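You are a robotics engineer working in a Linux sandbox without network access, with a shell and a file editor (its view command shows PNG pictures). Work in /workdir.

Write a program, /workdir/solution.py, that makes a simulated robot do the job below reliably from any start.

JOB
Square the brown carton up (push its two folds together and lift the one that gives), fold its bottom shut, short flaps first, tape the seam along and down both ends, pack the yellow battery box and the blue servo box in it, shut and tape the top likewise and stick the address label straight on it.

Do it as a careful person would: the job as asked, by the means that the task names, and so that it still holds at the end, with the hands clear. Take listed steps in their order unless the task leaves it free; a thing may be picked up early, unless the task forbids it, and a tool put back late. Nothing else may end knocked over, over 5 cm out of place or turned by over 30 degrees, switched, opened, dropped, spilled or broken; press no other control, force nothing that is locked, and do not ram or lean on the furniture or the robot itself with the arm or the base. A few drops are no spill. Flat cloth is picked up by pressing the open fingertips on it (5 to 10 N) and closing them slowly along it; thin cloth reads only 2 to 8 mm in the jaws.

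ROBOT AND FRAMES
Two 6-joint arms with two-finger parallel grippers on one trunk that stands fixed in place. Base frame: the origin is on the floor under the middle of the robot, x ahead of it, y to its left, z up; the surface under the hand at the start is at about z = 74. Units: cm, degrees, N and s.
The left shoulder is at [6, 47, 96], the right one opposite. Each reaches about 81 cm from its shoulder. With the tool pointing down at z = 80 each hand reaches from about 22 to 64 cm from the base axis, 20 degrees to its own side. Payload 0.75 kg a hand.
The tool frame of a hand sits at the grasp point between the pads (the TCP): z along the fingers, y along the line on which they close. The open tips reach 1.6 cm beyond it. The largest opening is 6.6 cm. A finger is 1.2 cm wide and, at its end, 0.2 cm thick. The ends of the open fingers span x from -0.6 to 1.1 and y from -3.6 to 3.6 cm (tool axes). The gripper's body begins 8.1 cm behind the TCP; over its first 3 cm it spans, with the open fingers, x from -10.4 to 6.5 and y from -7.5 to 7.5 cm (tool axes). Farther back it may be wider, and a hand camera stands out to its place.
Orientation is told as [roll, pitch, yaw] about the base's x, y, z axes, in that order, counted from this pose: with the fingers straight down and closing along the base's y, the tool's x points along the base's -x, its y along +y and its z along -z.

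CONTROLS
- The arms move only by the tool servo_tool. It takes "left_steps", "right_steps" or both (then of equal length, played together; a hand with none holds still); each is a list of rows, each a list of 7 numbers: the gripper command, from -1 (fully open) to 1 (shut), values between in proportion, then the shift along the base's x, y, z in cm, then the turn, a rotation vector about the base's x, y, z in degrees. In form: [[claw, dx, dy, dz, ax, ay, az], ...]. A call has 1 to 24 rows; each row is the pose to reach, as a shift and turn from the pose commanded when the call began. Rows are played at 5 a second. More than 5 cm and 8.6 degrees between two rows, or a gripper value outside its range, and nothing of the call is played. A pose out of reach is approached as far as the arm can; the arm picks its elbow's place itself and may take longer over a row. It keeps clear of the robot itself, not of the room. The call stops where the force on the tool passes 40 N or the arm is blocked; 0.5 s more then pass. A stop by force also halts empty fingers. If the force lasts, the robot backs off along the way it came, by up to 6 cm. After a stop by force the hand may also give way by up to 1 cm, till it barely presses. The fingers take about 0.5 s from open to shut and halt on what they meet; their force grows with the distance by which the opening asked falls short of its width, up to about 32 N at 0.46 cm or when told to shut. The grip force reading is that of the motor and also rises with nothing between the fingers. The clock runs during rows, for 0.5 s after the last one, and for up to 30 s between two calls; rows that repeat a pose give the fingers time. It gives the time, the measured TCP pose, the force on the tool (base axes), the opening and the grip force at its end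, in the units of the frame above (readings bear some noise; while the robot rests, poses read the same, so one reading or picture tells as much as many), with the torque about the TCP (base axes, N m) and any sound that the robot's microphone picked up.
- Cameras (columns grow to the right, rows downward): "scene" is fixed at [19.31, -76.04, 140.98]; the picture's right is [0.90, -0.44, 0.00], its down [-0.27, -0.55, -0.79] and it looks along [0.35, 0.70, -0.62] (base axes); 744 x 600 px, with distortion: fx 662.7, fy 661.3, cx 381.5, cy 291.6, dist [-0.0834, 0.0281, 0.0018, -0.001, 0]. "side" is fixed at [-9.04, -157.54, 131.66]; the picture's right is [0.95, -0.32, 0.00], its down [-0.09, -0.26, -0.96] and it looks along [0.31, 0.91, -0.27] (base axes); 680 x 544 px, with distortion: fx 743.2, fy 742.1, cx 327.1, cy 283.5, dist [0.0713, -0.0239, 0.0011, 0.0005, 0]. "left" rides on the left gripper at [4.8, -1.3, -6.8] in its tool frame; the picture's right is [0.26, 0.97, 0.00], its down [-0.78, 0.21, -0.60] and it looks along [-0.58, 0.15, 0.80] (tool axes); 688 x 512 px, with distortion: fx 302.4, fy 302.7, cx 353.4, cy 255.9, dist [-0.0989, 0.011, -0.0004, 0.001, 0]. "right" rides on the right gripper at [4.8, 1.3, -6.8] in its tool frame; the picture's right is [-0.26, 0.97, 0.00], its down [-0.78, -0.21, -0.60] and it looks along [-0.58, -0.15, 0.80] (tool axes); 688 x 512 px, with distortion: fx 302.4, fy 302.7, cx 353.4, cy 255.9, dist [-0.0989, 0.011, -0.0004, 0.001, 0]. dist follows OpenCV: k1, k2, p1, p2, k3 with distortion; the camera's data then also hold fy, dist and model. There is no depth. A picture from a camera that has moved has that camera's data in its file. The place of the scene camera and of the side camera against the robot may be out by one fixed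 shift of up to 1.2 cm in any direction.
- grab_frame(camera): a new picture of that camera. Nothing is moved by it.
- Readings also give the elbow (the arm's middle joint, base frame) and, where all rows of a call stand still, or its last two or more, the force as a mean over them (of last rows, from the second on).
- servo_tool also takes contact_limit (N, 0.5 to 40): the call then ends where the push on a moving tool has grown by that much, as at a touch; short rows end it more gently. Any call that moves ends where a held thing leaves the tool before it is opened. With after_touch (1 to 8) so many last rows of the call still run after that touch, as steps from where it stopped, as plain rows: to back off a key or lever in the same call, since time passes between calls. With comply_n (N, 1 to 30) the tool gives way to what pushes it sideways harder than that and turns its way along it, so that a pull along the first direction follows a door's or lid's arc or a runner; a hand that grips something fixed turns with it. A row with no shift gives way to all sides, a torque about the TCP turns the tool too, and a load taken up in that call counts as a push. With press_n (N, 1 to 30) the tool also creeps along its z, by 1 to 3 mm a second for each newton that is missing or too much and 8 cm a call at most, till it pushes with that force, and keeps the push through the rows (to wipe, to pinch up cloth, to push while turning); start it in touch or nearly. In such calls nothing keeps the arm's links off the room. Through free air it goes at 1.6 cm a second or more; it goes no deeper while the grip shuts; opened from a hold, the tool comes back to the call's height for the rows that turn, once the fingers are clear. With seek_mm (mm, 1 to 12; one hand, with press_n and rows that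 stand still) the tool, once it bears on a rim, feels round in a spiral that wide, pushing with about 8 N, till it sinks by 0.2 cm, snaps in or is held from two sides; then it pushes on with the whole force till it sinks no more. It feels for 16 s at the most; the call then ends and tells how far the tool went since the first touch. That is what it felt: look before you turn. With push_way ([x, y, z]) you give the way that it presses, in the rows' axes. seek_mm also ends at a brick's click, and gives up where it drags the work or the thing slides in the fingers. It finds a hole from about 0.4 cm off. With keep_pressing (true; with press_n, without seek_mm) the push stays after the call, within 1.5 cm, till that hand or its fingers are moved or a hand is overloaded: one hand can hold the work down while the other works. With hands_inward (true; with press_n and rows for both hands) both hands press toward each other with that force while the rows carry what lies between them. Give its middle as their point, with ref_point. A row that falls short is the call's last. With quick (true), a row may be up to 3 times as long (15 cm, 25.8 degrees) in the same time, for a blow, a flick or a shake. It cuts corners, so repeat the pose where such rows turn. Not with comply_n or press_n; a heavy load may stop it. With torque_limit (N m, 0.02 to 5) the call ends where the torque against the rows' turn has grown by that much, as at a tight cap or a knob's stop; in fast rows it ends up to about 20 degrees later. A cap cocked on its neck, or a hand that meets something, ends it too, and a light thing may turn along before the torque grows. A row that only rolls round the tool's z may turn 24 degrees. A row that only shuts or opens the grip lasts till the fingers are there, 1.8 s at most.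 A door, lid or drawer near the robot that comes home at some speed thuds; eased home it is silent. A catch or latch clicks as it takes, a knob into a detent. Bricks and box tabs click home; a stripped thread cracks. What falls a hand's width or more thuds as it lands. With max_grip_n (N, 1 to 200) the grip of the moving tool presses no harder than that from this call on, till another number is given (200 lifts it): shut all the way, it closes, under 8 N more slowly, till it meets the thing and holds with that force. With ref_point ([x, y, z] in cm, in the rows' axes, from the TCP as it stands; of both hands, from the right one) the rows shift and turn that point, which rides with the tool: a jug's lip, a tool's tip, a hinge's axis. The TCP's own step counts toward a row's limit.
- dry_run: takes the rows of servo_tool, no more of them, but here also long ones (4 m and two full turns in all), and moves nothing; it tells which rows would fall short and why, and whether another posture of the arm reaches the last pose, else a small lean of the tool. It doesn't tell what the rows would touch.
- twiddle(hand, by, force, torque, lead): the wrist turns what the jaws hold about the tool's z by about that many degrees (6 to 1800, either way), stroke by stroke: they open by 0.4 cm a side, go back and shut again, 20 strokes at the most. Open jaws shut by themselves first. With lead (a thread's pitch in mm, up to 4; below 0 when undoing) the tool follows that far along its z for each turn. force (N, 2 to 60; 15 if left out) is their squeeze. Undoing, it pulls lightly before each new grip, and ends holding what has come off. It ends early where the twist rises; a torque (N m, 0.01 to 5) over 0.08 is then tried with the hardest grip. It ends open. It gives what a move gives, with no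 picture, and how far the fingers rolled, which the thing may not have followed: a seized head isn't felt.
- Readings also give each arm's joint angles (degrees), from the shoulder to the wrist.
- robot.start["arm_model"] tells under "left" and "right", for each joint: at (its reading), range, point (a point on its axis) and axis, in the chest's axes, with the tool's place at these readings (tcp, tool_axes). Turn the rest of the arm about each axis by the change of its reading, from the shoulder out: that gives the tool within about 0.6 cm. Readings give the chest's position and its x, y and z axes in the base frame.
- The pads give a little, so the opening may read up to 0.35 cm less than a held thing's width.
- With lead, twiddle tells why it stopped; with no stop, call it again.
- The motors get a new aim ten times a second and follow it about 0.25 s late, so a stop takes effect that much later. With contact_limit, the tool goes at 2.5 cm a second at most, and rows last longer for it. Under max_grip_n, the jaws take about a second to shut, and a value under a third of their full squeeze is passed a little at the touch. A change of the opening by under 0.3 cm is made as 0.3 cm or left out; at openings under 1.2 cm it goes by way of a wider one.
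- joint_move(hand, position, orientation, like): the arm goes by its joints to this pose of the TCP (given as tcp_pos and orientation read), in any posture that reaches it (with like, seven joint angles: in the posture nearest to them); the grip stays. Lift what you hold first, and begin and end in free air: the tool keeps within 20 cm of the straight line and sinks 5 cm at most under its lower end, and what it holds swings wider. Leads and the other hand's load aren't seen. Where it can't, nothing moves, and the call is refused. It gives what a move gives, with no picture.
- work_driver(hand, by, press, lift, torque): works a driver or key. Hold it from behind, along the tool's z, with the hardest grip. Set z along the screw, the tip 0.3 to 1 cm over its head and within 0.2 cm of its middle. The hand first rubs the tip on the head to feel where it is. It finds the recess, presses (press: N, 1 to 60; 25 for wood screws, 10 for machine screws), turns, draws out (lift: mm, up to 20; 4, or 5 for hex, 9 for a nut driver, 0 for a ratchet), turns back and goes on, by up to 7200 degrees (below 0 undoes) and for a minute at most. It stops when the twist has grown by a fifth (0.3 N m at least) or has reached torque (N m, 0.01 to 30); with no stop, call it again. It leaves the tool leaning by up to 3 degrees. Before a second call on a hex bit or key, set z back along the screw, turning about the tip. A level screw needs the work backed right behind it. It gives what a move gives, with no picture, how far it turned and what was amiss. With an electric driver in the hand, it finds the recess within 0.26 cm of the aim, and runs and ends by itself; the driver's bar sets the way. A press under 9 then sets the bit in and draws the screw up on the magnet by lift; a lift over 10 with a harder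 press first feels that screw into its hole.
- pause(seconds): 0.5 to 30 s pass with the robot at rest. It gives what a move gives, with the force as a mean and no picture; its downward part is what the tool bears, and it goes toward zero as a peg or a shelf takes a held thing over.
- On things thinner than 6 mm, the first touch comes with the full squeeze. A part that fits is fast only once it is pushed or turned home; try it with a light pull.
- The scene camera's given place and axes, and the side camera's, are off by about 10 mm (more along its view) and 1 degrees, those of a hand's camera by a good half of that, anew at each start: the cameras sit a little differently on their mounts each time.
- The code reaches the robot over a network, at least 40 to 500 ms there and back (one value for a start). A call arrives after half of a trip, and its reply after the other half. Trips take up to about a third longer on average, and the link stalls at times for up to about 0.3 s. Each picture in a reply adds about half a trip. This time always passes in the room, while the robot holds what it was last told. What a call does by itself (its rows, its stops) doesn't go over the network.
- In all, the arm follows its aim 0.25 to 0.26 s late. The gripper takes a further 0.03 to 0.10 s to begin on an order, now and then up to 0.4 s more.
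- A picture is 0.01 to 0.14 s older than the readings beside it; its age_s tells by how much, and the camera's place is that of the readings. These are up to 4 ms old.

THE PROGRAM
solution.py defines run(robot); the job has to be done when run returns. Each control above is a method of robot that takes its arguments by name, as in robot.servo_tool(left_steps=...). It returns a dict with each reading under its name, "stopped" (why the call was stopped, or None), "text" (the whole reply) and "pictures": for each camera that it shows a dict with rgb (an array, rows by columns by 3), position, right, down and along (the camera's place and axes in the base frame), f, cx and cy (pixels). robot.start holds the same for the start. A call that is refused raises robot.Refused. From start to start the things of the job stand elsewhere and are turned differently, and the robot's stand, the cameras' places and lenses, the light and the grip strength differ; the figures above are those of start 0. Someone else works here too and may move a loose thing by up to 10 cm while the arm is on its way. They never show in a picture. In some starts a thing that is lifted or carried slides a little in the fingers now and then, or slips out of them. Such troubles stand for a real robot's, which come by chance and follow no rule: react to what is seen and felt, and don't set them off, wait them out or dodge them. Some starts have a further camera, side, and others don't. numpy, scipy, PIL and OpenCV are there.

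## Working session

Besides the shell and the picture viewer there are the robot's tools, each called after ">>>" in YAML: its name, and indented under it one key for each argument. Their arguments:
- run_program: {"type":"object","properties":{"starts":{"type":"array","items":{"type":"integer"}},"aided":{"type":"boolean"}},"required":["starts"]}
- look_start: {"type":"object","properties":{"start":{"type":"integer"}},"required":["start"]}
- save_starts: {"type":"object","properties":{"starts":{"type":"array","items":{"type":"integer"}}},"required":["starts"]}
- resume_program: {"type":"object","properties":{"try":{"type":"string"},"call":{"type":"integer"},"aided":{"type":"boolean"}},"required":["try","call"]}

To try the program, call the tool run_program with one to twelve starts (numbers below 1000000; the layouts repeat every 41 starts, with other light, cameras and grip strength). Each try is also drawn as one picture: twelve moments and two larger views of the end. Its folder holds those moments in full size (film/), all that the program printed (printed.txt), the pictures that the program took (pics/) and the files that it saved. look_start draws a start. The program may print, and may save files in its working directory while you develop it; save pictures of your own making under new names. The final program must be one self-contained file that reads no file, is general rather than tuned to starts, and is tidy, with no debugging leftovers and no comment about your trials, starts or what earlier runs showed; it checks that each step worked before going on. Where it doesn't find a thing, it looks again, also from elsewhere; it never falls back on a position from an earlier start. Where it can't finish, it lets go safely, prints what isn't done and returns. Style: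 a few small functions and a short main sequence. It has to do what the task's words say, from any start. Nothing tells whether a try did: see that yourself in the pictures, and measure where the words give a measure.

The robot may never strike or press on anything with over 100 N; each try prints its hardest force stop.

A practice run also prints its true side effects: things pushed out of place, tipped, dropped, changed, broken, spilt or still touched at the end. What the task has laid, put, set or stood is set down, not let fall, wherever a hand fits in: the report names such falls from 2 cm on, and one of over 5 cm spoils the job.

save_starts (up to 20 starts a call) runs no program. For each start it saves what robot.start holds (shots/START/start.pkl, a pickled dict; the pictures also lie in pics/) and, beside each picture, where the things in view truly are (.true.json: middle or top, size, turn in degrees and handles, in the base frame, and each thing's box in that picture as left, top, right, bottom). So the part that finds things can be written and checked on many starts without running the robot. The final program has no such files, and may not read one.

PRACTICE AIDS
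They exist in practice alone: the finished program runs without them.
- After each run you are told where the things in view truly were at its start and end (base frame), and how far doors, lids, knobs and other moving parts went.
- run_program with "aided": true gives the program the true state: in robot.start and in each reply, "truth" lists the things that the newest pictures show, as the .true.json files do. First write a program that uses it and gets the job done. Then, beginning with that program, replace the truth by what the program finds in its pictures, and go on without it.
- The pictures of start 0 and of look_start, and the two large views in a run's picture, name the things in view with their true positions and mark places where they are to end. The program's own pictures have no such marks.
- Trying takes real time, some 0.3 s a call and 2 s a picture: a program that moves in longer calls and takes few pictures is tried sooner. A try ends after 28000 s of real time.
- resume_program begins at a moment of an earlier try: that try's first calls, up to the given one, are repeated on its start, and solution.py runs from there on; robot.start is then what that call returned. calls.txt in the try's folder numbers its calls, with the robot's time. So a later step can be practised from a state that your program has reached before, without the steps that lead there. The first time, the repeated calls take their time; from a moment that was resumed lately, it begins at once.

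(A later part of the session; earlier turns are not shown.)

```bash
cd /workdir && cat src/i_pack.py | sed -n 55,131p; sed -n '/== 8/,$p' runs/125_start236/log.txt | grep -v "fits \[\]" | cut -c1-230 | head -40
```

```text
def lies_ready(bot, colour):
    dx, dy, turned = bot.places[colour] - bot.parking[colour]
    return np.hypot(dx, dy) < 3 and abs(wrap(turned, 180)) < 25


def plan_packing(bot, colour, foot):
    if not lies_ready(bot, colour):
        raise Trouble(f'the {colour} box does not lie ready')
    (x, y, way), wanted = bot.places[colour], bot.parking[colour][2]
    return bot.R, Frame((x, y, wanted + wrap(way - wanted, 180))), (PACK_LEAN, PACK_GRIP - PACKED[colour][0]), 0


def see_slip(view, colour, hold):
    """How far the box has slid along itself and upward in the fingers, and how far it has tipped."""
    (p, R), (p0, R0) = view.hand, box_hold(Frame((0, 0, 0)), colour, 0, *hold)
    faces = block(BOXES[colour]) + TABLE * UP - p0
    x, score = fit([view], lambda x: np.array([p + (faces @ turn(Y, k[3]).T + k[:3]) @ R0 @ R.T for k in x]),
                   np.zeros(4), (0.5, 0.1, 0.4, 6), 1500, 0.3)
    print('   slip', x, round(score, 2))  #DEV
    return x[0], x[2], x[3]


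def lower_box(bot, carton, colour, hold):
    """Carries the box over the flaps and down to its place in the carton, and lets go."""
    def packed(height):
        return box_hold(Frame(np.r_[carton.at(0, v, 0)[:2], carton.pose[2] + 90]), colour, foot + height, *hold)

    arm, (v, foot) = bot.R, PACKED[colour]
    p, R = packed(21 - foot)
    for stop in ((point(arm.aim + 0.1 * (p - arm.aim), p[2]),), (p, R)):
        bot.check(bot.go({arm: [stop]}, free=True))
        along, up, tipped = see_slip(photo(bot, arm), colour, hold)
        if abs(along) > 0.9 or abs(up) > 1 or abs(tipped) > 15 or arm.width < 2:
            raise Trouble(f'the {colour} box has slipped')
    bot.reach({arm: [packed(17.5 - foot)]})
    why = bot.go({arm: [packed(-up)]}, step=0.8)
    bt(bot, colour, 'down')  #DEV
    if why or arm.p[2] - arm.aim[2] > 0.8:
        bot.go({arm: [packed(21 - foot)]}, step=1.2, free=True)
        raise Trouble(f'the {colour} box does not go down to its place')
    bot.grip(arm, BOXES[colour][1] + 1.4)
    bot.check(bot.go({arm: [packed(17 - foot)]}, step=1.2, free=True))


def is_packed(bot, colour):
    carton, foot = Frame(bot.places['carton']), PACKED[colour][1]
    make_way(bot, bot.R)
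    pose = find_box(look(bot, bot.R, carton.at(0, 0, foot + 3), 28 - foot), colour, foot)
    print('   packed at', None if pose is None else carton.local(point(pose, 0)), pose)  #DEV
    return pose is not None and np.all(np.abs(carton.local(point(pose, 0))[:2]) < (5, 4))


def pack_box(bot, colour):
    carton = place_carton(bot, see_standing(bot), SHORT_WAY)
    if bot.places[colour] is None and is_packed(bot, colour):
        return
    if bot.places[colour] is None or not lies_ready(bot, colour):
        park_box(bot, colour)
    arm, hold = pick_box(bot, colour, 0.0, plan_packing)
    start = arm.aim, arm.aim_R
    try:
        lower_box(bot, carton, colour, hold)
    except Trouble:
        if arm.width > 2 and arm.grip == SHUT:
            bot.go({arm: [(point(start[0], arm.aim[2]), start[1]), (start[0] - 4.3 * UP,)]}, step=1.5)
        raise
    bot.places[colour] = None
    if not is_packed(bot, colour):
        raise Trouble(f'the {colour} box is not in the carton')


def pack_yellow(bot):
    pack_box(bot, 'yellow')


def pack_blue(bot):
    pack_box(bot, 'blue')
== 8 packing the yellow box (t=1330)
   standing [ 36.74 -12.13 -55.3   92.26   0.65   0.07   1.49   1.  ] 0.91
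[660] seen R(-8.5 -9.2 23.9) lag(-0.0 -0.3 0.1) F(4 -2 1) C(31.1 -16.5 78.7) 125 t90
   fits [ 48.19 -42.97  20.1 ] 1.85 [1.85 1.85 1.85 1.85]
   seen yellow [ 48.19 -42.97  20.1 ] err [-0.23 -0.08] -0.5 z 75.7
   fits [ 48.33 -42.91  20.01] 1.62 [1.62 1.62]
    ![672] stopped in row 7 (right hand): the held thing left the tool; the commanded pose is now the stopped in row 7 (right hand): the held thing left the tool; the commanded pose is now the measured one
a move was cut short (stopped in row 7 (right hand): the held thing left the tool; the commanded pose is now the measured one)
FAILED at ['1841 pack_yellow', '1827 pack_box', '1005 pick_box', '315 check']
[672]  C(31.1 -16.5 78.7) 125 t90
   standing [ 36.79 -12.15 -55.41  92.74  -1.19   3.57   1.8   -0.81] 0.9
[686] seen C(31.1 -16.5 78.7) 125 t90
   fits [ 48.14 -42.8   23.62] 1.83 [1.83 0.39 1.83 0.39]
   seen yellow [ 48.14 -42.8   23.62] err [-0.19 -0.11] 0.0 z 75.7
   fits [ 48.23 -42.72  23.55] 1.72 [1.72 1.72]
   slip [-0.16  0.04  0.13  0.05] 1.62
   slip [0.03 0.1  0.03 0.2 ] 1.43
[705] down R(0.0 3.0 2.3) lag(-0.0 0.2 -0.1) F(-1 2 1) C(31.1 -16.5 78.7) 125 t90
      box (0.8 0.1 2.3) -36 0 age 0
   fits [ 36.8  -12.07  34.76] 1.86 [1.86 0.36 1.86 0.39]
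   packed at [ -0.06   0.06 -74.  ] [ 36.8  -12.07  34.76]
CKPT s8 call 711 time 1446.4
== 9 packing the blue box (t=1446)
   standing [ 36.71 -12.22 -55.27  92.82  -1.32   2.31   1.53  -1.03] 0.9
[719] seen C(31.1 -16.6 78.7) 125 t90
   fits [ 34.85 -42.77  84.85] 1.64 [1.64 1.64]
   seen blue [ 34.85 -42.77  84.85] err [-0.17 -0.07] -0.7 z 75.4
   fits [ 34.9  -42.71  85.22] 1.60 [1.6 1.6]
    ![732] stopped in row 7 (right hand): the held thing left the tool; the commanded pose is now the heard: thud, thud stopped in row 7 (right hand): the held thing left the tool; the commanded pose is now the measured one
a move was cut short (stopped in row 7 (right hand): the held thing left the tool; the commanded pose is now the measured one)
FAILED at ['1845 pack_blue', '1830 pack_box', '1799 lower_box', '315 check']
[733]  C(31.1 -16.6 78.7) 125 t90
   standing [ 36.68 -12.27 -55.26  93.27  -1.33   2.22   2.11   0.63] 0.9
[747] seen R(-7.5 -10.3 24.0) lag(-0.0 0.1 0.1) F(1 0 1) C(31.1 -16.6 78.7) 125 t90
the blue thing is not to be seen
FAILED at ['1845 pack_blue', '1827 pack_box', '991 pick_box', '859 locate']
[781]  L(-26.1 20.8 19.6) lag(0.1 -0.1 -0.2) F(8 5 0) C(31.1 -16.6 78.7) 125 t90
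   standing [ 36.69 -12.2  -55.29  92.76   0.59   3.68   1.31  -0.47] 0.93
[799] seen C(31.1 -16.6 78.7) 125 t90
the blue thing is not to be seen
```

```bash
cd /workdir && ls && wc -l src/*.py && cat src/i_pack.py
```

```text
b.sh
ba.py
ba2.py
ba3.py
cam.py
crop.py
dev.py
e.py
e_flip.py
fit.py
gun.py
k2.py
k3.py
kin.py
l.sh
lay.py
lay2.py
lib.py
m.sh
mock.py
mont.py
o.py
off.py
old
pick_survey.py
pics
probe.pk
rep.py
runs
s.py
shots
solution.py
src
start0
summ.py
t.py
t10.py
t2.py
t3.py
t4.py
t5.py
t6.py
t7.py
t8.py
t9.py
tp.py
v
   389 src/a_base.py
   215 src/b_sight.py
   115 src/c_fit.py
   114 src/d_things.py
   222 src/e_clear.py
   211 src/f_square.py
   298 src/g_flaps.py
   150 src/h_tape.py
   131 src/i_pack.py
   113 src/j_label.py
    48 src/k_main.py
   141 src/z_dev.py
  2147 total


# ---------------------------------------------------------------- turning the carton over and packing it

def clamping(bot, frame, height, half, lean, roll):
    """Both hands' poses with their open fingertips that far from a middle, rolled about the line between them."""
    goals = {}
    for arm, out in ((bot.L, frame.v), (bot.R, -frame.v)):
        R = tool(-out, np.cross(turn(frame.v, 10 - roll) @ UP, out)) @ turn(Y, -lean * np.sign(cos(roll)))
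        goals[arm] = frame.at(0, 0, height) + (half + extent(R, OPEN, -out)) * out, R, OPEN
    return goals


def roll_over(bot, carton):
    """Both hands take the carton by its long walls and roll it, low over the table, onto its taped bottom."""
    def go(*stops, **options):
        poses = [clamping(bot, *stop) for stop in stops]
        bot.check(bot.go({arm: [goals[arm] for goals in poses] for arm in bot.arms}, **options))
        ct(bot, stops[-1])  #DEV

    u, v = feeder_corners(bot, carton.pose).T
    shift, high, low = np.clip(u[v < 28].min(initial=9) - 3, -4, 0), 10.2, UPRIGHT + FLAP - 10.2
    start = Frame(np.r_[carton.at(shift, 0, 0)[:2], carton.pose[2]])
    end = Frame((min(36, feeder_corners(bot, (0, 0, 0))[:, 0].min() - 9.5), -15, 0))
    rise(bot, *bot.arms, height=99)
    bot.travel(clamping(bot, start, 24, 11, 8, 0))
    bot.reach({arm: [goal] for arm, goal in clamping(bot, start, high, 9, 8, 0).items()}, step=1.5)
    for half in np.arange(7.2, 5.5, -0.25):
        go((start, high, half, 8, 0), step=0.6)
        if (bot.L.force - bot.R.force) @ carton.v / 2 > 13:
            break
    else:
        raise Trouble('the carton is not between the hands')
    go((start, 12, half, 8, 0), (end, 14, half, 0, 0), step=1, sweep=3)
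    go(*[(end, np.interp(a, (0, 45, 135, 180), (14, 17, 14, 9)), half, 0, a) for a in range(15, 181, 15)])
    shot(bot, 'rolled', ('side',))  #DEV
    bot.places['carton'], bot.rim, bot.flaps = np.r_[end.at(shift, 0, 0)[:2], 0], UPRIGHT, np.zeros(4)
    bot.taped = False
    go((end, low + 1.5, half, 10, 180), (end, low, half, 10, 180), step=0.7)
    go((end, low, 7.6, 14, 180), (end, low + 1, 10, 25, 180), step=0.7)
    go((end, 25, 13, 25, 180), free=True)


def turn_over(bot):
    if bot.rim == ON_FLAPS:
        roll_over(bot, see_standing(bot))
    stand_aside(bot, *bot.arms)
    place_carton(bot, see_standing(bot), SHORT_WAY)


PACKED = {'yellow': (0.7, CARD), 'blue': (1.8, CARD + 3.5)}     # place across the carton, and height
PACK_GRIP, PACK_LEAN = 3.2, -24                                 # so the hand fits between the flaps


def lies_ready(bot, colour):
    dx, dy, turned = bot.places[colour] - bot.parking[colour]
    return np.hypot(dx, dy) < 3 and abs(wrap(turned, 180)) < 25


def plan_packing(bot, colour, foot):
    if not lies_ready(bot, colour):
        raise Trouble(f'the {colour} box does not lie ready')
    (x, y, way), wanted = bot.places[colour], bot.parking[colour][2]
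    return bot.R, Frame((x, y, wanted + wrap(way - wanted, 180))), (PACK_LEAN, PACK_GRIP - PACKED[colour][0]), 0


def see_slip(view, colour, hold):
    """How far the box has slid along itself and upward in the fingers, and how far it has tipped."""
    (p, R), (p0, R0) = view.hand, box_hold(Frame((0, 0, 0)), colour, 0, *hold)
    faces = block(BOXES[colour]) + TABLE * UP - p0
    x, score = fit([view], lambda x: np.array([p + (faces @ turn(Y, k[3]).T + k[:3]) @ R0 @ R.T for k in x]),
                   np.zeros(4), (0.5, 0.1, 0.4, 6), 1500, 0.3)
    print('   slip', x, round(score, 2))  #DEV
    return x[0], x[2], x[3]


def lower_box(bot, carton, colour, hold):
    """Carries the box over the flaps and down to its place in the carton, and lets go."""
    def packed(height):
        return box_hold(Frame(np.r_[carton.at(0, v, 0)[:2], carton.pose[2] + 90]), colour, foot + height, *hold)

    arm, (v, foot) = bot.R, PACKED[colour]
    p, R = packed(21 - foot)
    for stop in ((point(arm.aim + 0.1 * (p - arm.aim), p[2]),), (p, R)):
        bot.check(bot.go({arm: [stop]}, free=True))
        along, up, tipped = see_slip(photo(bot, arm), colour, hold)
        if abs(along) > 0.9 or abs(up) > 1 or abs(tipped) > 15 or arm.width < 2:
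            raise Trouble(f'the {colour} box has slipped')
    bot.reach({arm: [packed(17.5 - foot)]})
    why = bot.go({arm: [packed(-up)]}, step=0.8)
    bt(bot, colour, 'down')  #DEV
    if why or arm.p[2] - arm.aim[2] > 0.8:
        bot.go({arm: [packed(21 - foot)]}, step=1.2, free=True)
        raise Trouble(f'the {colour} box does not go down to its place')
    bot.grip(arm, BOXES[colour][1] + 1.4)
    bot.check(bot.go({arm: [packed(17 - foot)]}, step=1.2, free=True))


def is_packed(bot, colour):
    carton, foot = Frame(bot.places['carton']), PACKED[colour][1]
    make_way(bot, bot.R)
    pose = find_box(look(bot, bot.R, carton.at(0, 0, foot + 3), 28 - foot), colour, foot)
    print('   packed at', None if pose is None else carton.local(point(pose, 0)), pose)  #DEV
    return pose is not None and np.all(np.abs(carton.local(point(pose, 0))[:2]) < (5, 4))


def pack_box(bot, colour):
    carton = place_carton(bot, see_standing(bot), SHORT_WAY)
    if bot.places[colour] is None and is_packed(bot, colour):
        return
    if bot.places[colour] is None or not lies_ready(bot, colour):
        park_box(bot, colour)
    arm, hold = pick_box(bot, colour, 0.0, plan_packing)
    start = arm.aim, arm.aim_R
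    try:
        lower_box(bot, carton, colour, hold)
    except Trouble:
        if arm.width > 2 and arm.grip == SHUT:
            bot.go({arm: [(point(start[0], arm.aim[2]), start[1]), (start[0] - 4.3 * UP,)]}, step=1.5)
        raise
    bot.places[colour] = None
    if not is_packed(bot, colour):
        raise Trouble(f'the {colour} box is not in the carton')


def pack_yellow(bot):
    pack_box(bot, 'yellow')


def pack_blue(bot):
    pack_box(bot, 'blue')
```

```bash
cd /workdir && cat src/k_main.py && cat src/z_dev.py
```

```text
# ---------------------------------------------------------------- the job

def return_gun(bot):
    """Slides the gun back to where it lay, or as little to the right of that as the carton leaves room."""
    for shift in np.arange(0, 3.1, 0.5):
        goal = bot.places['home'] - shift * Y
        if clearance(bot, placed(ROLL, goal[None])[0, :, 0] * [1, 1, 0] + (TABLE + 3) * UP, 'gun') > 2.5:
            break
    slide_gun(bot, goal)


def clear_hands(bot):
    stand_aside(bot, *bot.arms)


STEPS = [('finding the things', take_stock), ('moving the tape gun aside', park_gun),
         ('moving the boxes aside', park_boxes), ('squaring the carton up', square_up),
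         ('standing it up', stand_up), ('folding the short bottom flaps', shut_short_flaps),
         ('shutting and taping the bottom', shut_and_tape), ('turning the carton over', turn_over),
         ('packing the yellow box', pack_yellow), ('packing the blue box', pack_blue),
         ('folding the short top flaps', shut_short_flaps), ('shutting and taping the top', shut_and_tape),
         ('sticking the label on', stick_label), ('putting the tape gun back', return_gun),
         ('taking the hands away', clear_hands)]


def attempt(bot, step, tries=3):
    """Does a step, and does it again where it has not worked. Tells whether it has worked."""
    for _ in range(tries):
        try:
            step(bot)
            return True
        except (Trouble, bot.robot.Refused) as trouble:
            print(trouble)
            failed(bot)  #DEV
            for arm in bot.arms:
                with contextlib.suppress(Trouble, bot.robot.Refused):
                    withdraw(bot, arm)
    return False


def run(robot):
    bot = Bot(robot)
    for k, (_, step) in enumerate(STEPS):
        if not attempt(bot, step):
            print('Not done:', ', '.join(name for name, _ in STEPS[k:]))
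            return

# ---------------------------------------------------------------- development helpers
import pickle, os, builtins, time, traceback, io
np.set_printoptions(precision=2, suppress=True, linewidth=200)
def print(*a, **k):
    with open('log.txt', 'a') as f: builtins.print(*a, file=f, **k)
TRUTH = {}
class Spy:
    def __init__(s, robot, calls=0):
        s.r, s.calls, s.start, s.Refused = robot, calls, robot.start, robot.Refused; s.see(robot.start); s.time = 0
    def see(s, r):
        for t in r.get('truth') or []: TRUTH[t['name'].replace('brown carton ', '')] = dict(t, call=s.calls)
    def __getattr__(s, name):
        def f(**kw):
            s.calls += 1; r = getattr(s.r, name)(**kw); s.see(r); s.time = r.get('time_s', s.time)
            more = [l[:160] for l in r['text'].split('\n') if 'heard' in l or 'reach' in l or 'left the' in l or 'slid' in l]
            if r.get('stopped') or more: print(f'    ![{s.calls}]', (r.get('stopped') or '')[:90], *more)
            return r
        return f
def _plain(o, memo):
    """program objects as plain data"""
    if isinstance(o, Spy): return None
    if type(o).__name__ in ('Arm', 'Bot', 'View', 'Job', 'Carton', 'Thing', 'Frame'):
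        if id(o) not in memo:
            memo[id(o)] = d = {'__c': type(o).__name__}
            d.update({k: _plain(v, memo) for k, v in o.__dict__.items() if k not in ('cache', 'reply')})
        return memo[id(o)]
    if isinstance(o, dict): return {k: _plain(v, memo) for k, v in o.items()}
    if isinstance(o, (list, tuple)): return type(o)(_plain(v, memo) for v in o)
    return o
def _alive(o, memo):
    if isinstance(o, dict) and '__c' in o:
        if id(o) not in memo:
            memo[id(o)] = x = object.__new__(globals()[o['__c']])
            x.__dict__.update({k: _alive(v, memo) for k, v in o.items() if k != '__c'}); x.cache = {}
        return memo[id(o)]
    if isinstance(o, dict): return {k: _alive(v, memo) for k, v in o.items()}
    if isinstance(o, (list, tuple)): return type(o)(_alive(v, memo) for v in o)
    return o
def keep(tag, what):
    k = len([f for f in os.listdir('.') if f.endswith('.pk')])
    pickle.dump((_plain(what, {}), TRUTH), open(f'{k:02}_{tag}.pk', 'wb'))
def fetch(path):
    what, truth = pickle.load(open(path, 'rb')); return _alive(what, {}), truth
def shot(bot, tag, cams=('scene', 'side')):
    for c in cams:
        try: cv2.imwrite(f'{bot.robot.calls:03}_{tag}_{c}.png', bot.robot.grab_frame(camera=c)['pictures'][c]['rgb'][..., ::-1])
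        except bot.robot.Refused: bot.robot.calls -= 0
def draw(v, faces, im=None):
    im = v.rgb[..., ::-1].copy() if im is None else im
    for f in faces:
        for a, b in zip(f, np.roll(f, -1, 0)):
            P = a + np.linspace(0, 1, max(2, int(np.linalg.norm(b - a) * 2)))[:, None] * (b - a)
            for u in v.project(P)[~hidden(v.p, P, faces)]: cv2.circle(im, tuple(np.round(u * 8).astype(int)), 6, (0, 160, 0), -1, cv2.LINE_AA, 3)
    return im
def tpose(name, T=None):
    t = (T or TRUTH).get(name); return None if t is None else np.array([*t['centre'][:2], t['yaw']])
NAMES = {'carton': 'brown carton', 'gun': 'red tape gun', 'label': 'address label', 'yellow': 'yellow battery box', 'blue': 'blue servo box'}
GAUGE = [np.zeros(3)]
def mapped(p):
    g = GAUGE[0]; p = np.array(p, float); return point((turn(UP, g[2]) @ point(p, 0))[:2] + g[:2], p[2])
def gauge(bot):
    for t in [t for t in bot.robot.start.get('truth') or [] if t['name'] in NAMES.values()]:
        d = np.subtract(TRUTH[t['name'].replace('brown carton ', '')]['centre'], t['centre'])
        if np.linalg.norm(d) > 0.5: print('MOVED early', t['name'], d)
    ns = [n for n in NAMES if bot.places[n] is not None and NAMES[n] in TRUTH]
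    def res(g):
        GAUGE[0] = g; return np.concatenate([(mapped(TRUTH[NAMES[n]]['centre']) - bot.places[n])[:2] for n in ns])
    if ns:
        r = least_squares(res, np.zeros(3), loss='soft_l1', f_scale=0.3); GAUGE[0] = bot.gauge = r.x; print('gauge', r.x, ns, r.fun)
def versus(name, pose, was):
    t = TRUTH.get(NAMES[name])
    if was is not None and np.linalg.norm((pose - was)[:2]) > 2: print('MOVED?', name, was, pose)
    if t: print('   seen', name, pose, 'err', (pose - mapped(t['centre']))[:2], round(wrap(pose[2] - t['yaw'] - GAUGE[0][2], 180), 1), 'z', t['centre'][2])
def fm(v, n=1): return '(' + ' '.join(f'{x:.{n}f}' for x in v) + ')'
def tr(bot, tag=''):
    s = f'[{bot.robot.calls}] {tag}'; F = Frame(bot.places.get('carton', (0, 0, 0)))
    for a in bot.arms:
        if a.p[2] < 99 and abs(a.p[1]) < 40: s += f' {a.side[0].upper()}{fm(F.local(a.p))} lag{fm(F.local(a.aim) - F.local(a.p))} F{fm(F.local(a.force) - F.local(0 * UP), 0)}'
    for n, t in sorted(TRUTH.items()):
        if 'now' in t and abs(t['now']) > 0.9 and n not in ('back wall', 'right wall') and not (getattr(bot, 'rim', 0) == UPRIGHT and 'top' not in n): s += f' {"".join(w[0] for w in n.split())}={t["now"]:.0f}'
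    t = TRUTH.get('brown carton')
    if t: s += f' C{fm(mapped(t["centre"]))} {t["yaw"] + GAUGE[0][2]:.0f} t{t.get("tilt")}'
    print(s)
def glob_(p):
    import glob; return sorted(glob.glob(p))[-1]
STEP = [0]
def ck(bot, tag):
    if tag == 'mid': tag = f's{STEP[0] - 1}'
    bot.pause(); bot.calls = bot.robot.calls; keep(f'ck_{tag}_T{bot.robot.time:.1f}', bot); print('CKPT', tag, 'call', bot.calls, 'time', bot.robot.time)
def failed(bot):
    print('FAILED at', [l.split('line ')[-1].replace(', in', '') for l in traceback.format_exc().split('\n') if 'line ' in l][1:]); tr(bot); shot(bot, 'fail', ('scene', 'side', 'left', 'right'))
OLD = dict(take_stock=0, park_gun=1, park_boxes=2, squeeze2=3, standup=4, shorts2=5, gun_down=6, over=6, placed_up=7, blue=9, top_shorts=10, top_turned=10)
def restore(robot):
    if robot.start['time_s'] < 1: return Bot(Spy(robot)), 0
    import glob
    c = [(abs(float(f.split('_T')[-1][:-3]) - robot.start['time_s']), f) for f in glob.glob('/workdir/runs/*/*_ck_*_T*.pk')]
    def miss(f): return sum(np.abs(a.q - np.delete(robot.start[a.side + '_joint angles'], 2)).sum() for a in fetch(f)[0].arms)
    path = min([f for d, f in sorted(c)[:6]], key=miss); print('from', path, robot.start['time_s'], miss(path))
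    bot, T = fetch(path); TRUTH.update(T); bot.robot = Spy(robot, bot.calls); GAUGE[0] = getattr(bot, 'gauge', np.zeros(3)); bot.reply = robot.start
    for k, v in dict(edge=26, heard='', taped=False, corner=2, flaps=np.zeros(4), rim=None).items():
        if not hasattr(bot, k): setattr(bot, k, v)
    if miss(path) > 1:
        bot.note(robot.start)
        for a in bot.arms: a.rest(); a.busy = False; a.grip = OPEN if a.width > 3 else SHUT
    tag = path.split('_ck_')[1].split('_T')[0]
    return bot, (OLD[tag] if tag in OLD else int(tag[1:])) + 1
def main(robot, last=14, tries=1, first=None, before=None, extra=None):
    bot, k0 = restore(robot)
    if before: before(bot)
    for k in range(k0 if first is None else first, last + 1):
        STEP[0] = k; print('==', k, STEPS[k][0], f'(t={bot.robot.time:.0f})')
        try:
            if not attempt(bot, STEPS[k][1], tries): print('GAVE UP'); return
        except Exception: print('BUG', traceback.format_exc()); shot(bot, 'bug'); return
        ck(bot, f's{k}')
    if extra:
        try: extra(bot)
        except Exception: print('BUG', traceback.format_exc()); tr(bot); shot(bot, 'bug', ('scene', 'side', 'left', 'right'))
    print('END')
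def peek(bot, tag=''):
    """fresh truth"""
    bot.robot.grab_frame(camera='scene'); tr(bot, tag)
def gt(bot, tag=''):
    """the gun's roller: aimed, by the hand's pose and by the truth"""
    bot.robot.grab_frame(camera='scene'); c, R = bot.carton, bot.R
    t = TRUTH['red tape gun']; A, r = in_hand(getattr(bot, 'seat', SEAT), ROLLER); top = np.array([0, 0, c.rim + CARD]); G0 = R.R @ A
    def res(x):
        G = spin(x) @ G0; return np.r_[(G @ [-9.33, -1.66, 0] - mapped(t['handles'][0]) + mapped(t['centre'])) / 0.07, (np.degrees(np.arccos(G[2, 2])) - t['tilt']) / 0.4, wrap(bearing(G[:, 0]) - t['yaw'] - GAUGE[0][2]) * np.hypot(*G[:2, 0]) / 0.4, x / 5]
    x = least_squares(res, np.zeros(3)).x; true = mapped(t['centre']) + spin(x) @ G0 @ (ROLLER * [1, 1, 0])
    walls = [TRUTH[n] for n in ('left wall', 'right wall')]
    print(f'[{bot.robot.calls}] {tag} aim{fm(c.local(R.aim + R.aim_R @ r) - top)} hand{fm(c.local(R.p + R.R @ r) - top)} true{fm(c.local(true) - top)} rot{fm(G0.T @ x, 0)} F{fm(c.local(R.force) - c.local(0 * UP), 0)} w {R.width} q{fm(R.q[3:], 0)} C{fm(c.local(mapped(np.mean([w["centre"] for w in walls], 0)))[:2])} {wrap(TRUTH["brown carton"]["yaw"] + GAUGE[0][2] - c.pose[2], 180):.0f}',
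          *[f'{TRUTH[n]["now"]:.0f}' for n in sorted(TRUTH) if n.startswith(('front', 'back')) and 'flap' in n])
def ct(bot, stop):
    bot.robot.grab_frame(camera='scene'); F = stop[0]; w = [mapped(TRUTH[n]['centre']) for n in ('brown carton', 'back wall', 'left wall', 'right wall')]
    print(f'[{bot.robot.calls}]', fm(stop[1:]), *[f'{a.side[0]} lag{fm(F.local(a.aim) - F.local(a.p))} rot{fm(rotvec(a.aim_R @ a.R.T), 0)} F{a.force @ F.v:.0f} q{fm(a.q[3:], 0)}' for a in bot.arms], 'C', fm(F.local(np.mean(w, 0))), 'ends', fm(F.local(w[3]) - F.local(w[2])), 'sides', fm(F.local(w[1]) - F.local(w[0])))
def bt(bot, colour, tag):
    peek(bot, tag); t = TRUTH[NAMES[colour]]; print('      box', fm(bot.carton.local(mapped(t['centre']))), round(wrap(t['yaw'] + GAUGE[0][2] - bot.carton.pose[2] - 90, 180)), t.get('tilt'), 'age', bot.robot.calls - t['call'])
def lt(bot, tag, cams=('scene',)):
    shot(bot, tag, cams); t = TRUTH['address label']; L = bot.L
    print(f'[{bot.robot.calls}] {tag} L{fm(L.p)} lag{fm(L.aim - L.p)} F{fm(L.force, 0)} w {L.width} q{fm(L.q, 0)} label{fm(mapped(t["centre"]))} {t["yaw"] + GAUGE[0][2]:.1f} t{t.get("tilt")} age {bot.robot.calls - t["call"]}', {k: v for k, v in t.items() if k not in ('centre', 'yaw', 'tilt', 'call', 'name', 'box')})
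```

```bash
cd /workdir && cat src/e_clear.py
```

```text
# ---------------------------------------------------------------- making room

FINDERS = {'carton': find_flat_carton, 'gun': find_gun, 'label': find_label,
           'yellow': lambda views: find_box(views, 'yellow'), 'blue': lambda views: find_box(views, 'blue')}
SWEEP = {'left': [(38, 20), (48, 12), (36, 4)], 'right': [(42, -12), (52, -25), (38, -35), (46, -50), (38, -65)]}
GUN_GRIP = (-5.2, -1.7, 0.8)        # on the gun's handle, next to the roll


def locate(bot, name, finder=None):
    """Looks for a thing where it was last seen, and else all over the table."""
    finder = finder or FINDERS[name]
    places = [(arm, xy) for arm in bot.arms for xy in SWEEP[arm.side] if not arm.busy]
    if bot.places.get(name) is not None:
        xy = bot.places[name][:2]
        places.sort(key=lambda place: np.linalg.norm(place[1] - xy))
        places.insert(0, (bot.L if xy[1] > 6 else bot.R, xy))
    for arm, xy in places:
        make_way(bot, arm)
        pose = finder(look(bot, arm, point(xy, TABLE + 2), 32 if name in ('gun', 'carton') else 27))
        if pose is not None:
            versus(name, pose, bot.places.get(name))  #DEV
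            bot.places[name] = pose
            return Frame(pose)
    raise Trouble(f'the {name} thing is not to be seen')


def confirm(bot, arm, shape, frame):
    """A last look from where the hand is, just before it touches a thing. Gives the thing's frame."""
    pose, score = fit([photo(bot, arm)], shape, frame.pose, (0.5, 0.5, 2), 500, 1)
    print('   confirm', pose - frame.pose, round(score, 2))  #DEV
    if score < 0.4 or np.any(np.abs(pose - frame.pose) > (1.5, 1.5, 8)):
        raise Trouble('a thing is not where it was seen')
    return Frame(pose)


def make_way(bot, arm):
    """The other hand stands aside, and this one is high."""
    other = bot.L if arm is bot.R else bot.R
    if abs(other.p[1]) < 30 and not other.busy:
        stand_aside(bot, other)
    if arm.p[2] < 88:
        rise(bot, arm, height=89)


def take_stock(bot):
    views = survey(bot)
    for name, finder in FINDERS.items():
        bot.places[name] = finder(views)
    bot.edge = find_edge(views)
    print('edge', bot.edge)  #DEV
    gauge(bot)  #DEV
    for name in FINDERS:
        if bot.places[name] is None:
            locate(bot, name)
    corners = flat_carton(np.array([bot.places['carton'], opening_place(bot)]))
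    row = min(-43, corners[..., 1].min() - 5)
    bot.parking = {'blue': (35, row, 85), 'yellow': (48, row, 20), 'gun': (45, min(row - 15, bot.places['gun'][1]), 0)}


def grip_gun(bot, roll, force=200):
    """The right hand takes the gun by its handle, with its camera turned by that much. Gives where the gun lay."""
    arm, gun = bot.R, locate(bot, 'gun')
    for _ in range(3):
        p, R = gun.at(*GUN_GRIP), turn(UP, gun.pose[2] + roll) @ DOWN
        bot.travel({arm: (p + 11 * UP, R, OPEN)})
        seen = best_fit([photo(bot, arm)], GUN, [gun.pose])
        if seen is not None and np.linalg.norm(seen[:2] - gun.pose[:2]) < 1:
            bot.reach({arm: [(p + 4.5 * UP, R, 4.6)]})
            bot.check(bot.move(arm, p, step=1))
            if not 1.6 < bot.grip(arm, SHUT, force) < 2.7:
                raise Trouble('the gun is not in the fingers')
            return gun
        gun = locate(bot, 'gun')
    raise Trouble('the gun is not where it was seen')


def let_go(bot, arm, opening, height=89):
    bot.grip(arm, opening)
    bot.check(bot.move(arm, arm.aim - 5 * arm.aim_R[:, 2], step=1.5, free=True))
    rise(bot, arm, height=height)


def withdraw(bot, arm):
    """Wherever the hand is, it eases off, lets go and rises."""
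    arm.rest()
    arm.busy = False
    if arm.p[2] < 97:
        bot.move(arm, grip=min(max(arm.grip, arm.width + 1.6), OPEN), max_grip_n=200)
        backs = [arm.aim - back * arm.aim_R[:, 2] + UP for back in range(4, -1, -1)]
        bot.move(arm, max(backs, key=lambda p: min(np.linalg.norm(arm.wrist(p, arm.aim_R)), 16.5)), step=1.2, free=True)
        rise(bot, arm, height=97)


def slide_gun(bot, goal):
    """Slides the gun over the table to a place. Gives where it lay."""
    was = grip_gun(bot, 0)
    bot.check(bot.move(bot.R, Frame(goal).at(*GUN_GRIP) + 0.3 * UP, turn(UP, goal[2]) @ DOWN, step=1.5))
    let_go(bot, bot.R, 4.6)
    bot.places['gun'] = np.array(goal, float)
    if np.any(np.abs(locate(bot, 'gun').pose - goal) > (2.5, 2.5, 12)):
        raise Trouble('the gun has not followed')
    return was.pose


def park_gun(bot):
    bot.places.setdefault('home', bot.places['gun'])
    was = slide_gun(bot, bot.parking['gun'])
    if np.linalg.norm(was[:2] - bot.places['home'][:2]) < 12:
        bot.places['home'] = was


def clearance(bot, points, but):
    """How far the points keep from the table and from the things on it, but one."""
    shapes = [('label', LABEL), ('label', FEEDER[1:]), ('gun', HANDLE), ('gun', block((17.5, 12.5, 5.5), (6.6, 0))),
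              ('carton', block((LENGTH + 1, WIDTH + 1, ON_FLAPS if bot.rim else 0)))]
    gaps = [points[:, 2] - TABLE + 0.5]
    for name, faces in shapes + [(colour, block(size)) for colour, size in BOXES.items()]:
        if name != but and faces[..., 2].max() > 0 and bot.places[name] is not None:
            local = Frame(bot.places[name]).local(points)
            gaps.append(np.maximum(faces.min((0, 1)) - local, local - faces.max((0, 1))).max(1))
    return np.min(gaps)


def box_hold(box, colour, foot, pitch, shift=0.0, roll=0.0):
    """The hand's pose on a box that it takes across, tipped along the box by pitch and across it by roll."""
    R = turn(box.u, roll) @ turn(box.v, pitch) @ turn(UP, box.pose[2]) @ DOWN
    return box.at(shift, 0, foot + BOXES[colour][2] - 1.6), R


def over_box(p, R):
    """Where the hand comes from to take a box at this pose."""
    return point(p - 8 * R[:, 2], p[2] + 12)


def plan_grasp(bot, colour, foot):
    """The hand and its hold that take a box most upright and clear of other things; best the right hand."""
    options = []
    for arm, half, pitch, roll, shift in itertools.product(bot.arms, (0, 180), range(-45, 46, 15), range(-20, 21, 10),
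                                                           (0, -1, 1)):
        box, hold = Frame(bot.places[colour] + (0, 0, half)), (pitch, shift * (BOXES[colour][0] / 4 - 0.7))
        p, R = box_hold(box, colour, foot, *hold, roll)
        if arm.ease([(p, R), (p - 7 * R[:, 2], R), (over_box(p, R), R)]) > 5:
            hand = np.concatenate([hand_points(p - back * R[:, 2], R, BOXES[colour][1] + 1.6) for back in (0, 2)])
            cost = abs(pitch) / 12 + abs(roll) / 4 + abs(shift) + 5 * (arm is bot.L) + abs(arm.joints(p, R)[5]) / 200
            options.append((cost + 15 * max(0, 1 - clearance(bot, hand, colour)), arm, box, hold, roll))
    if not options:
        raise Trouble(f'the {colour} box is out of reach')
    print('   grasp', [(round(o[0], 1), o[1].side, o[3], o[4]) for o in sorted(options, key=lambda o: o[0])[:2]])  #DEV
    return min(options, key=lambda o: o[0])[1:]


def pick_box(bot, colour, foot, plan=plan_grasp):
    """Finds a box and lifts it a little. Gives the hand and its hold."""
    size = BOXES[colour]
    for _ in range(4):
        locate(bot, colour, lambda views: find_box(views, colour, foot))
        arm, box, hold, roll = plan(bot, colour, foot)
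        p, R = box_hold(box, colour, foot, *hold, roll)
        make_way(bot, arm)
        bot.travel({arm: (over_box(p, R), R, OPEN)})
        bot.reach({arm: [(p - 7 * R[:, 2],)]})
        seen = best_fit([photo(bot, arm)], block(size, foot=foot), [box.pose])
        if seen is not None and np.all(np.abs(seen - box.pose) < (1, 1, 8)):
            p, R = box_hold(Frame(seen), colour, foot, *hold, roll)
            bot.reach({arm: [(p - 3.5 * R[:, 2], R, size[1] + 1.6)]})
            bot.check(bot.move(arm, p, step=0.8))
            if abs(bot.grip(arm, SHUT, 15) - size[1]) > 0.6:
                raise Trouble(f'the {colour} box is not in the fingers')
            back = -heading(bot.places['label'][2] + 90)
            bot.check(bot.go({arm: [(p + 3 * UP,), (p + 3.5 * UP + 1.5 * back,), (p + 4.5 * UP + 2 * back,)]}, step=1))
            return arm, hold
    raise Trouble(f'the {colour} box is not where it was seen')


def put_box(bot, arm, colour, hold, places):
    """Carries the box low to the first of the places (pose, foot) that the hand reaches well, and sets it down."""
    start = arm.aim, arm.aim_R, arm.grip
    for pose, foot in places:
        p, R = box_hold(Frame(pose), colour, foot, *hold)
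        path = interpolate({arm: start}, {arm: [(point(p, arm.aim[2]), R), (p + 2 * UP,)]}, 2, 4)[arm]
        if arm.ease(path, arm.q) > 2:
            bot.check(bot.play({arm: path}, free=True))
            bot.places[colour] = np.array(pose, float)
            bot.land(arm, p, 0.3)
            let_go(bot, arm, BOXES[colour][1] + 1.6)
            return foot
    bot.move(arm, arm.aim - 4.3 * UP, step=1)
    raise Trouble(f'there is no way to carry the {colour} box')


def handover_places(bot, colour):
    """Free places that both hands reach, wholly on the flat carton or wholly off it."""
    carton, options = Frame(bot.places['carton']), []
    for pose in itertools.product(range(30, 44, 2), range(-8, 9, 2), range(-180, 180, 30)):
        corners = placed(block(np.add(BOXES[colour], (1, 1, 0))), np.array([pose]))[0, 0]
        on = np.all(np.abs(carton.local(corners)[:, :2] - (7, 0)) < (17, 11.5), axis=1)
        free = clearance(bot, np.vstack([corners, corners.mean(0)]) - UP, colour)
        if corners[:, 0].min() > max(bot.edge, 27) and free > 2:
            far = np.hypot(pose[0] - 6, abs(pose[1]) + 47)
            options.append((far + 12 * (on.any() and not on.all()) + abs(wrap(pose[2] - 40, 180)) / 30, pose, on.mean()))
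    return [(pose, 1.1 * share) for _, pose, share in sorted(options)]


def park_box(bot, colour):
    """Takes a box out of the way to where the right hand can fetch it, by way of the left hand if need be."""
    foot = 0.0
    for _ in range(3):
        arm, hold = pick_box(bot, colour, foot)
        if arm is bot.R:
            x, y, way = bot.parking[colour]
            put_box(bot, arm, colour, hold, [((x, y, way + a + half), 0.0) for a in (0, 20, -20, 45, 90) for half in (0, 180)])
            return
        foot = put_box(bot, arm, colour, hold, handover_places(bot, colour))
    raise Trouble(f'the right hand does not get at the {colour} box')


def park_boxes(bot):
    for colour in sorted(BOXES, key=lambda c: bot.places[c][0] + bot.places[c][1]):
        if bot.places[colour][1] > bot.parking[colour][1] + 3:
            park_box(bot, colour)
```

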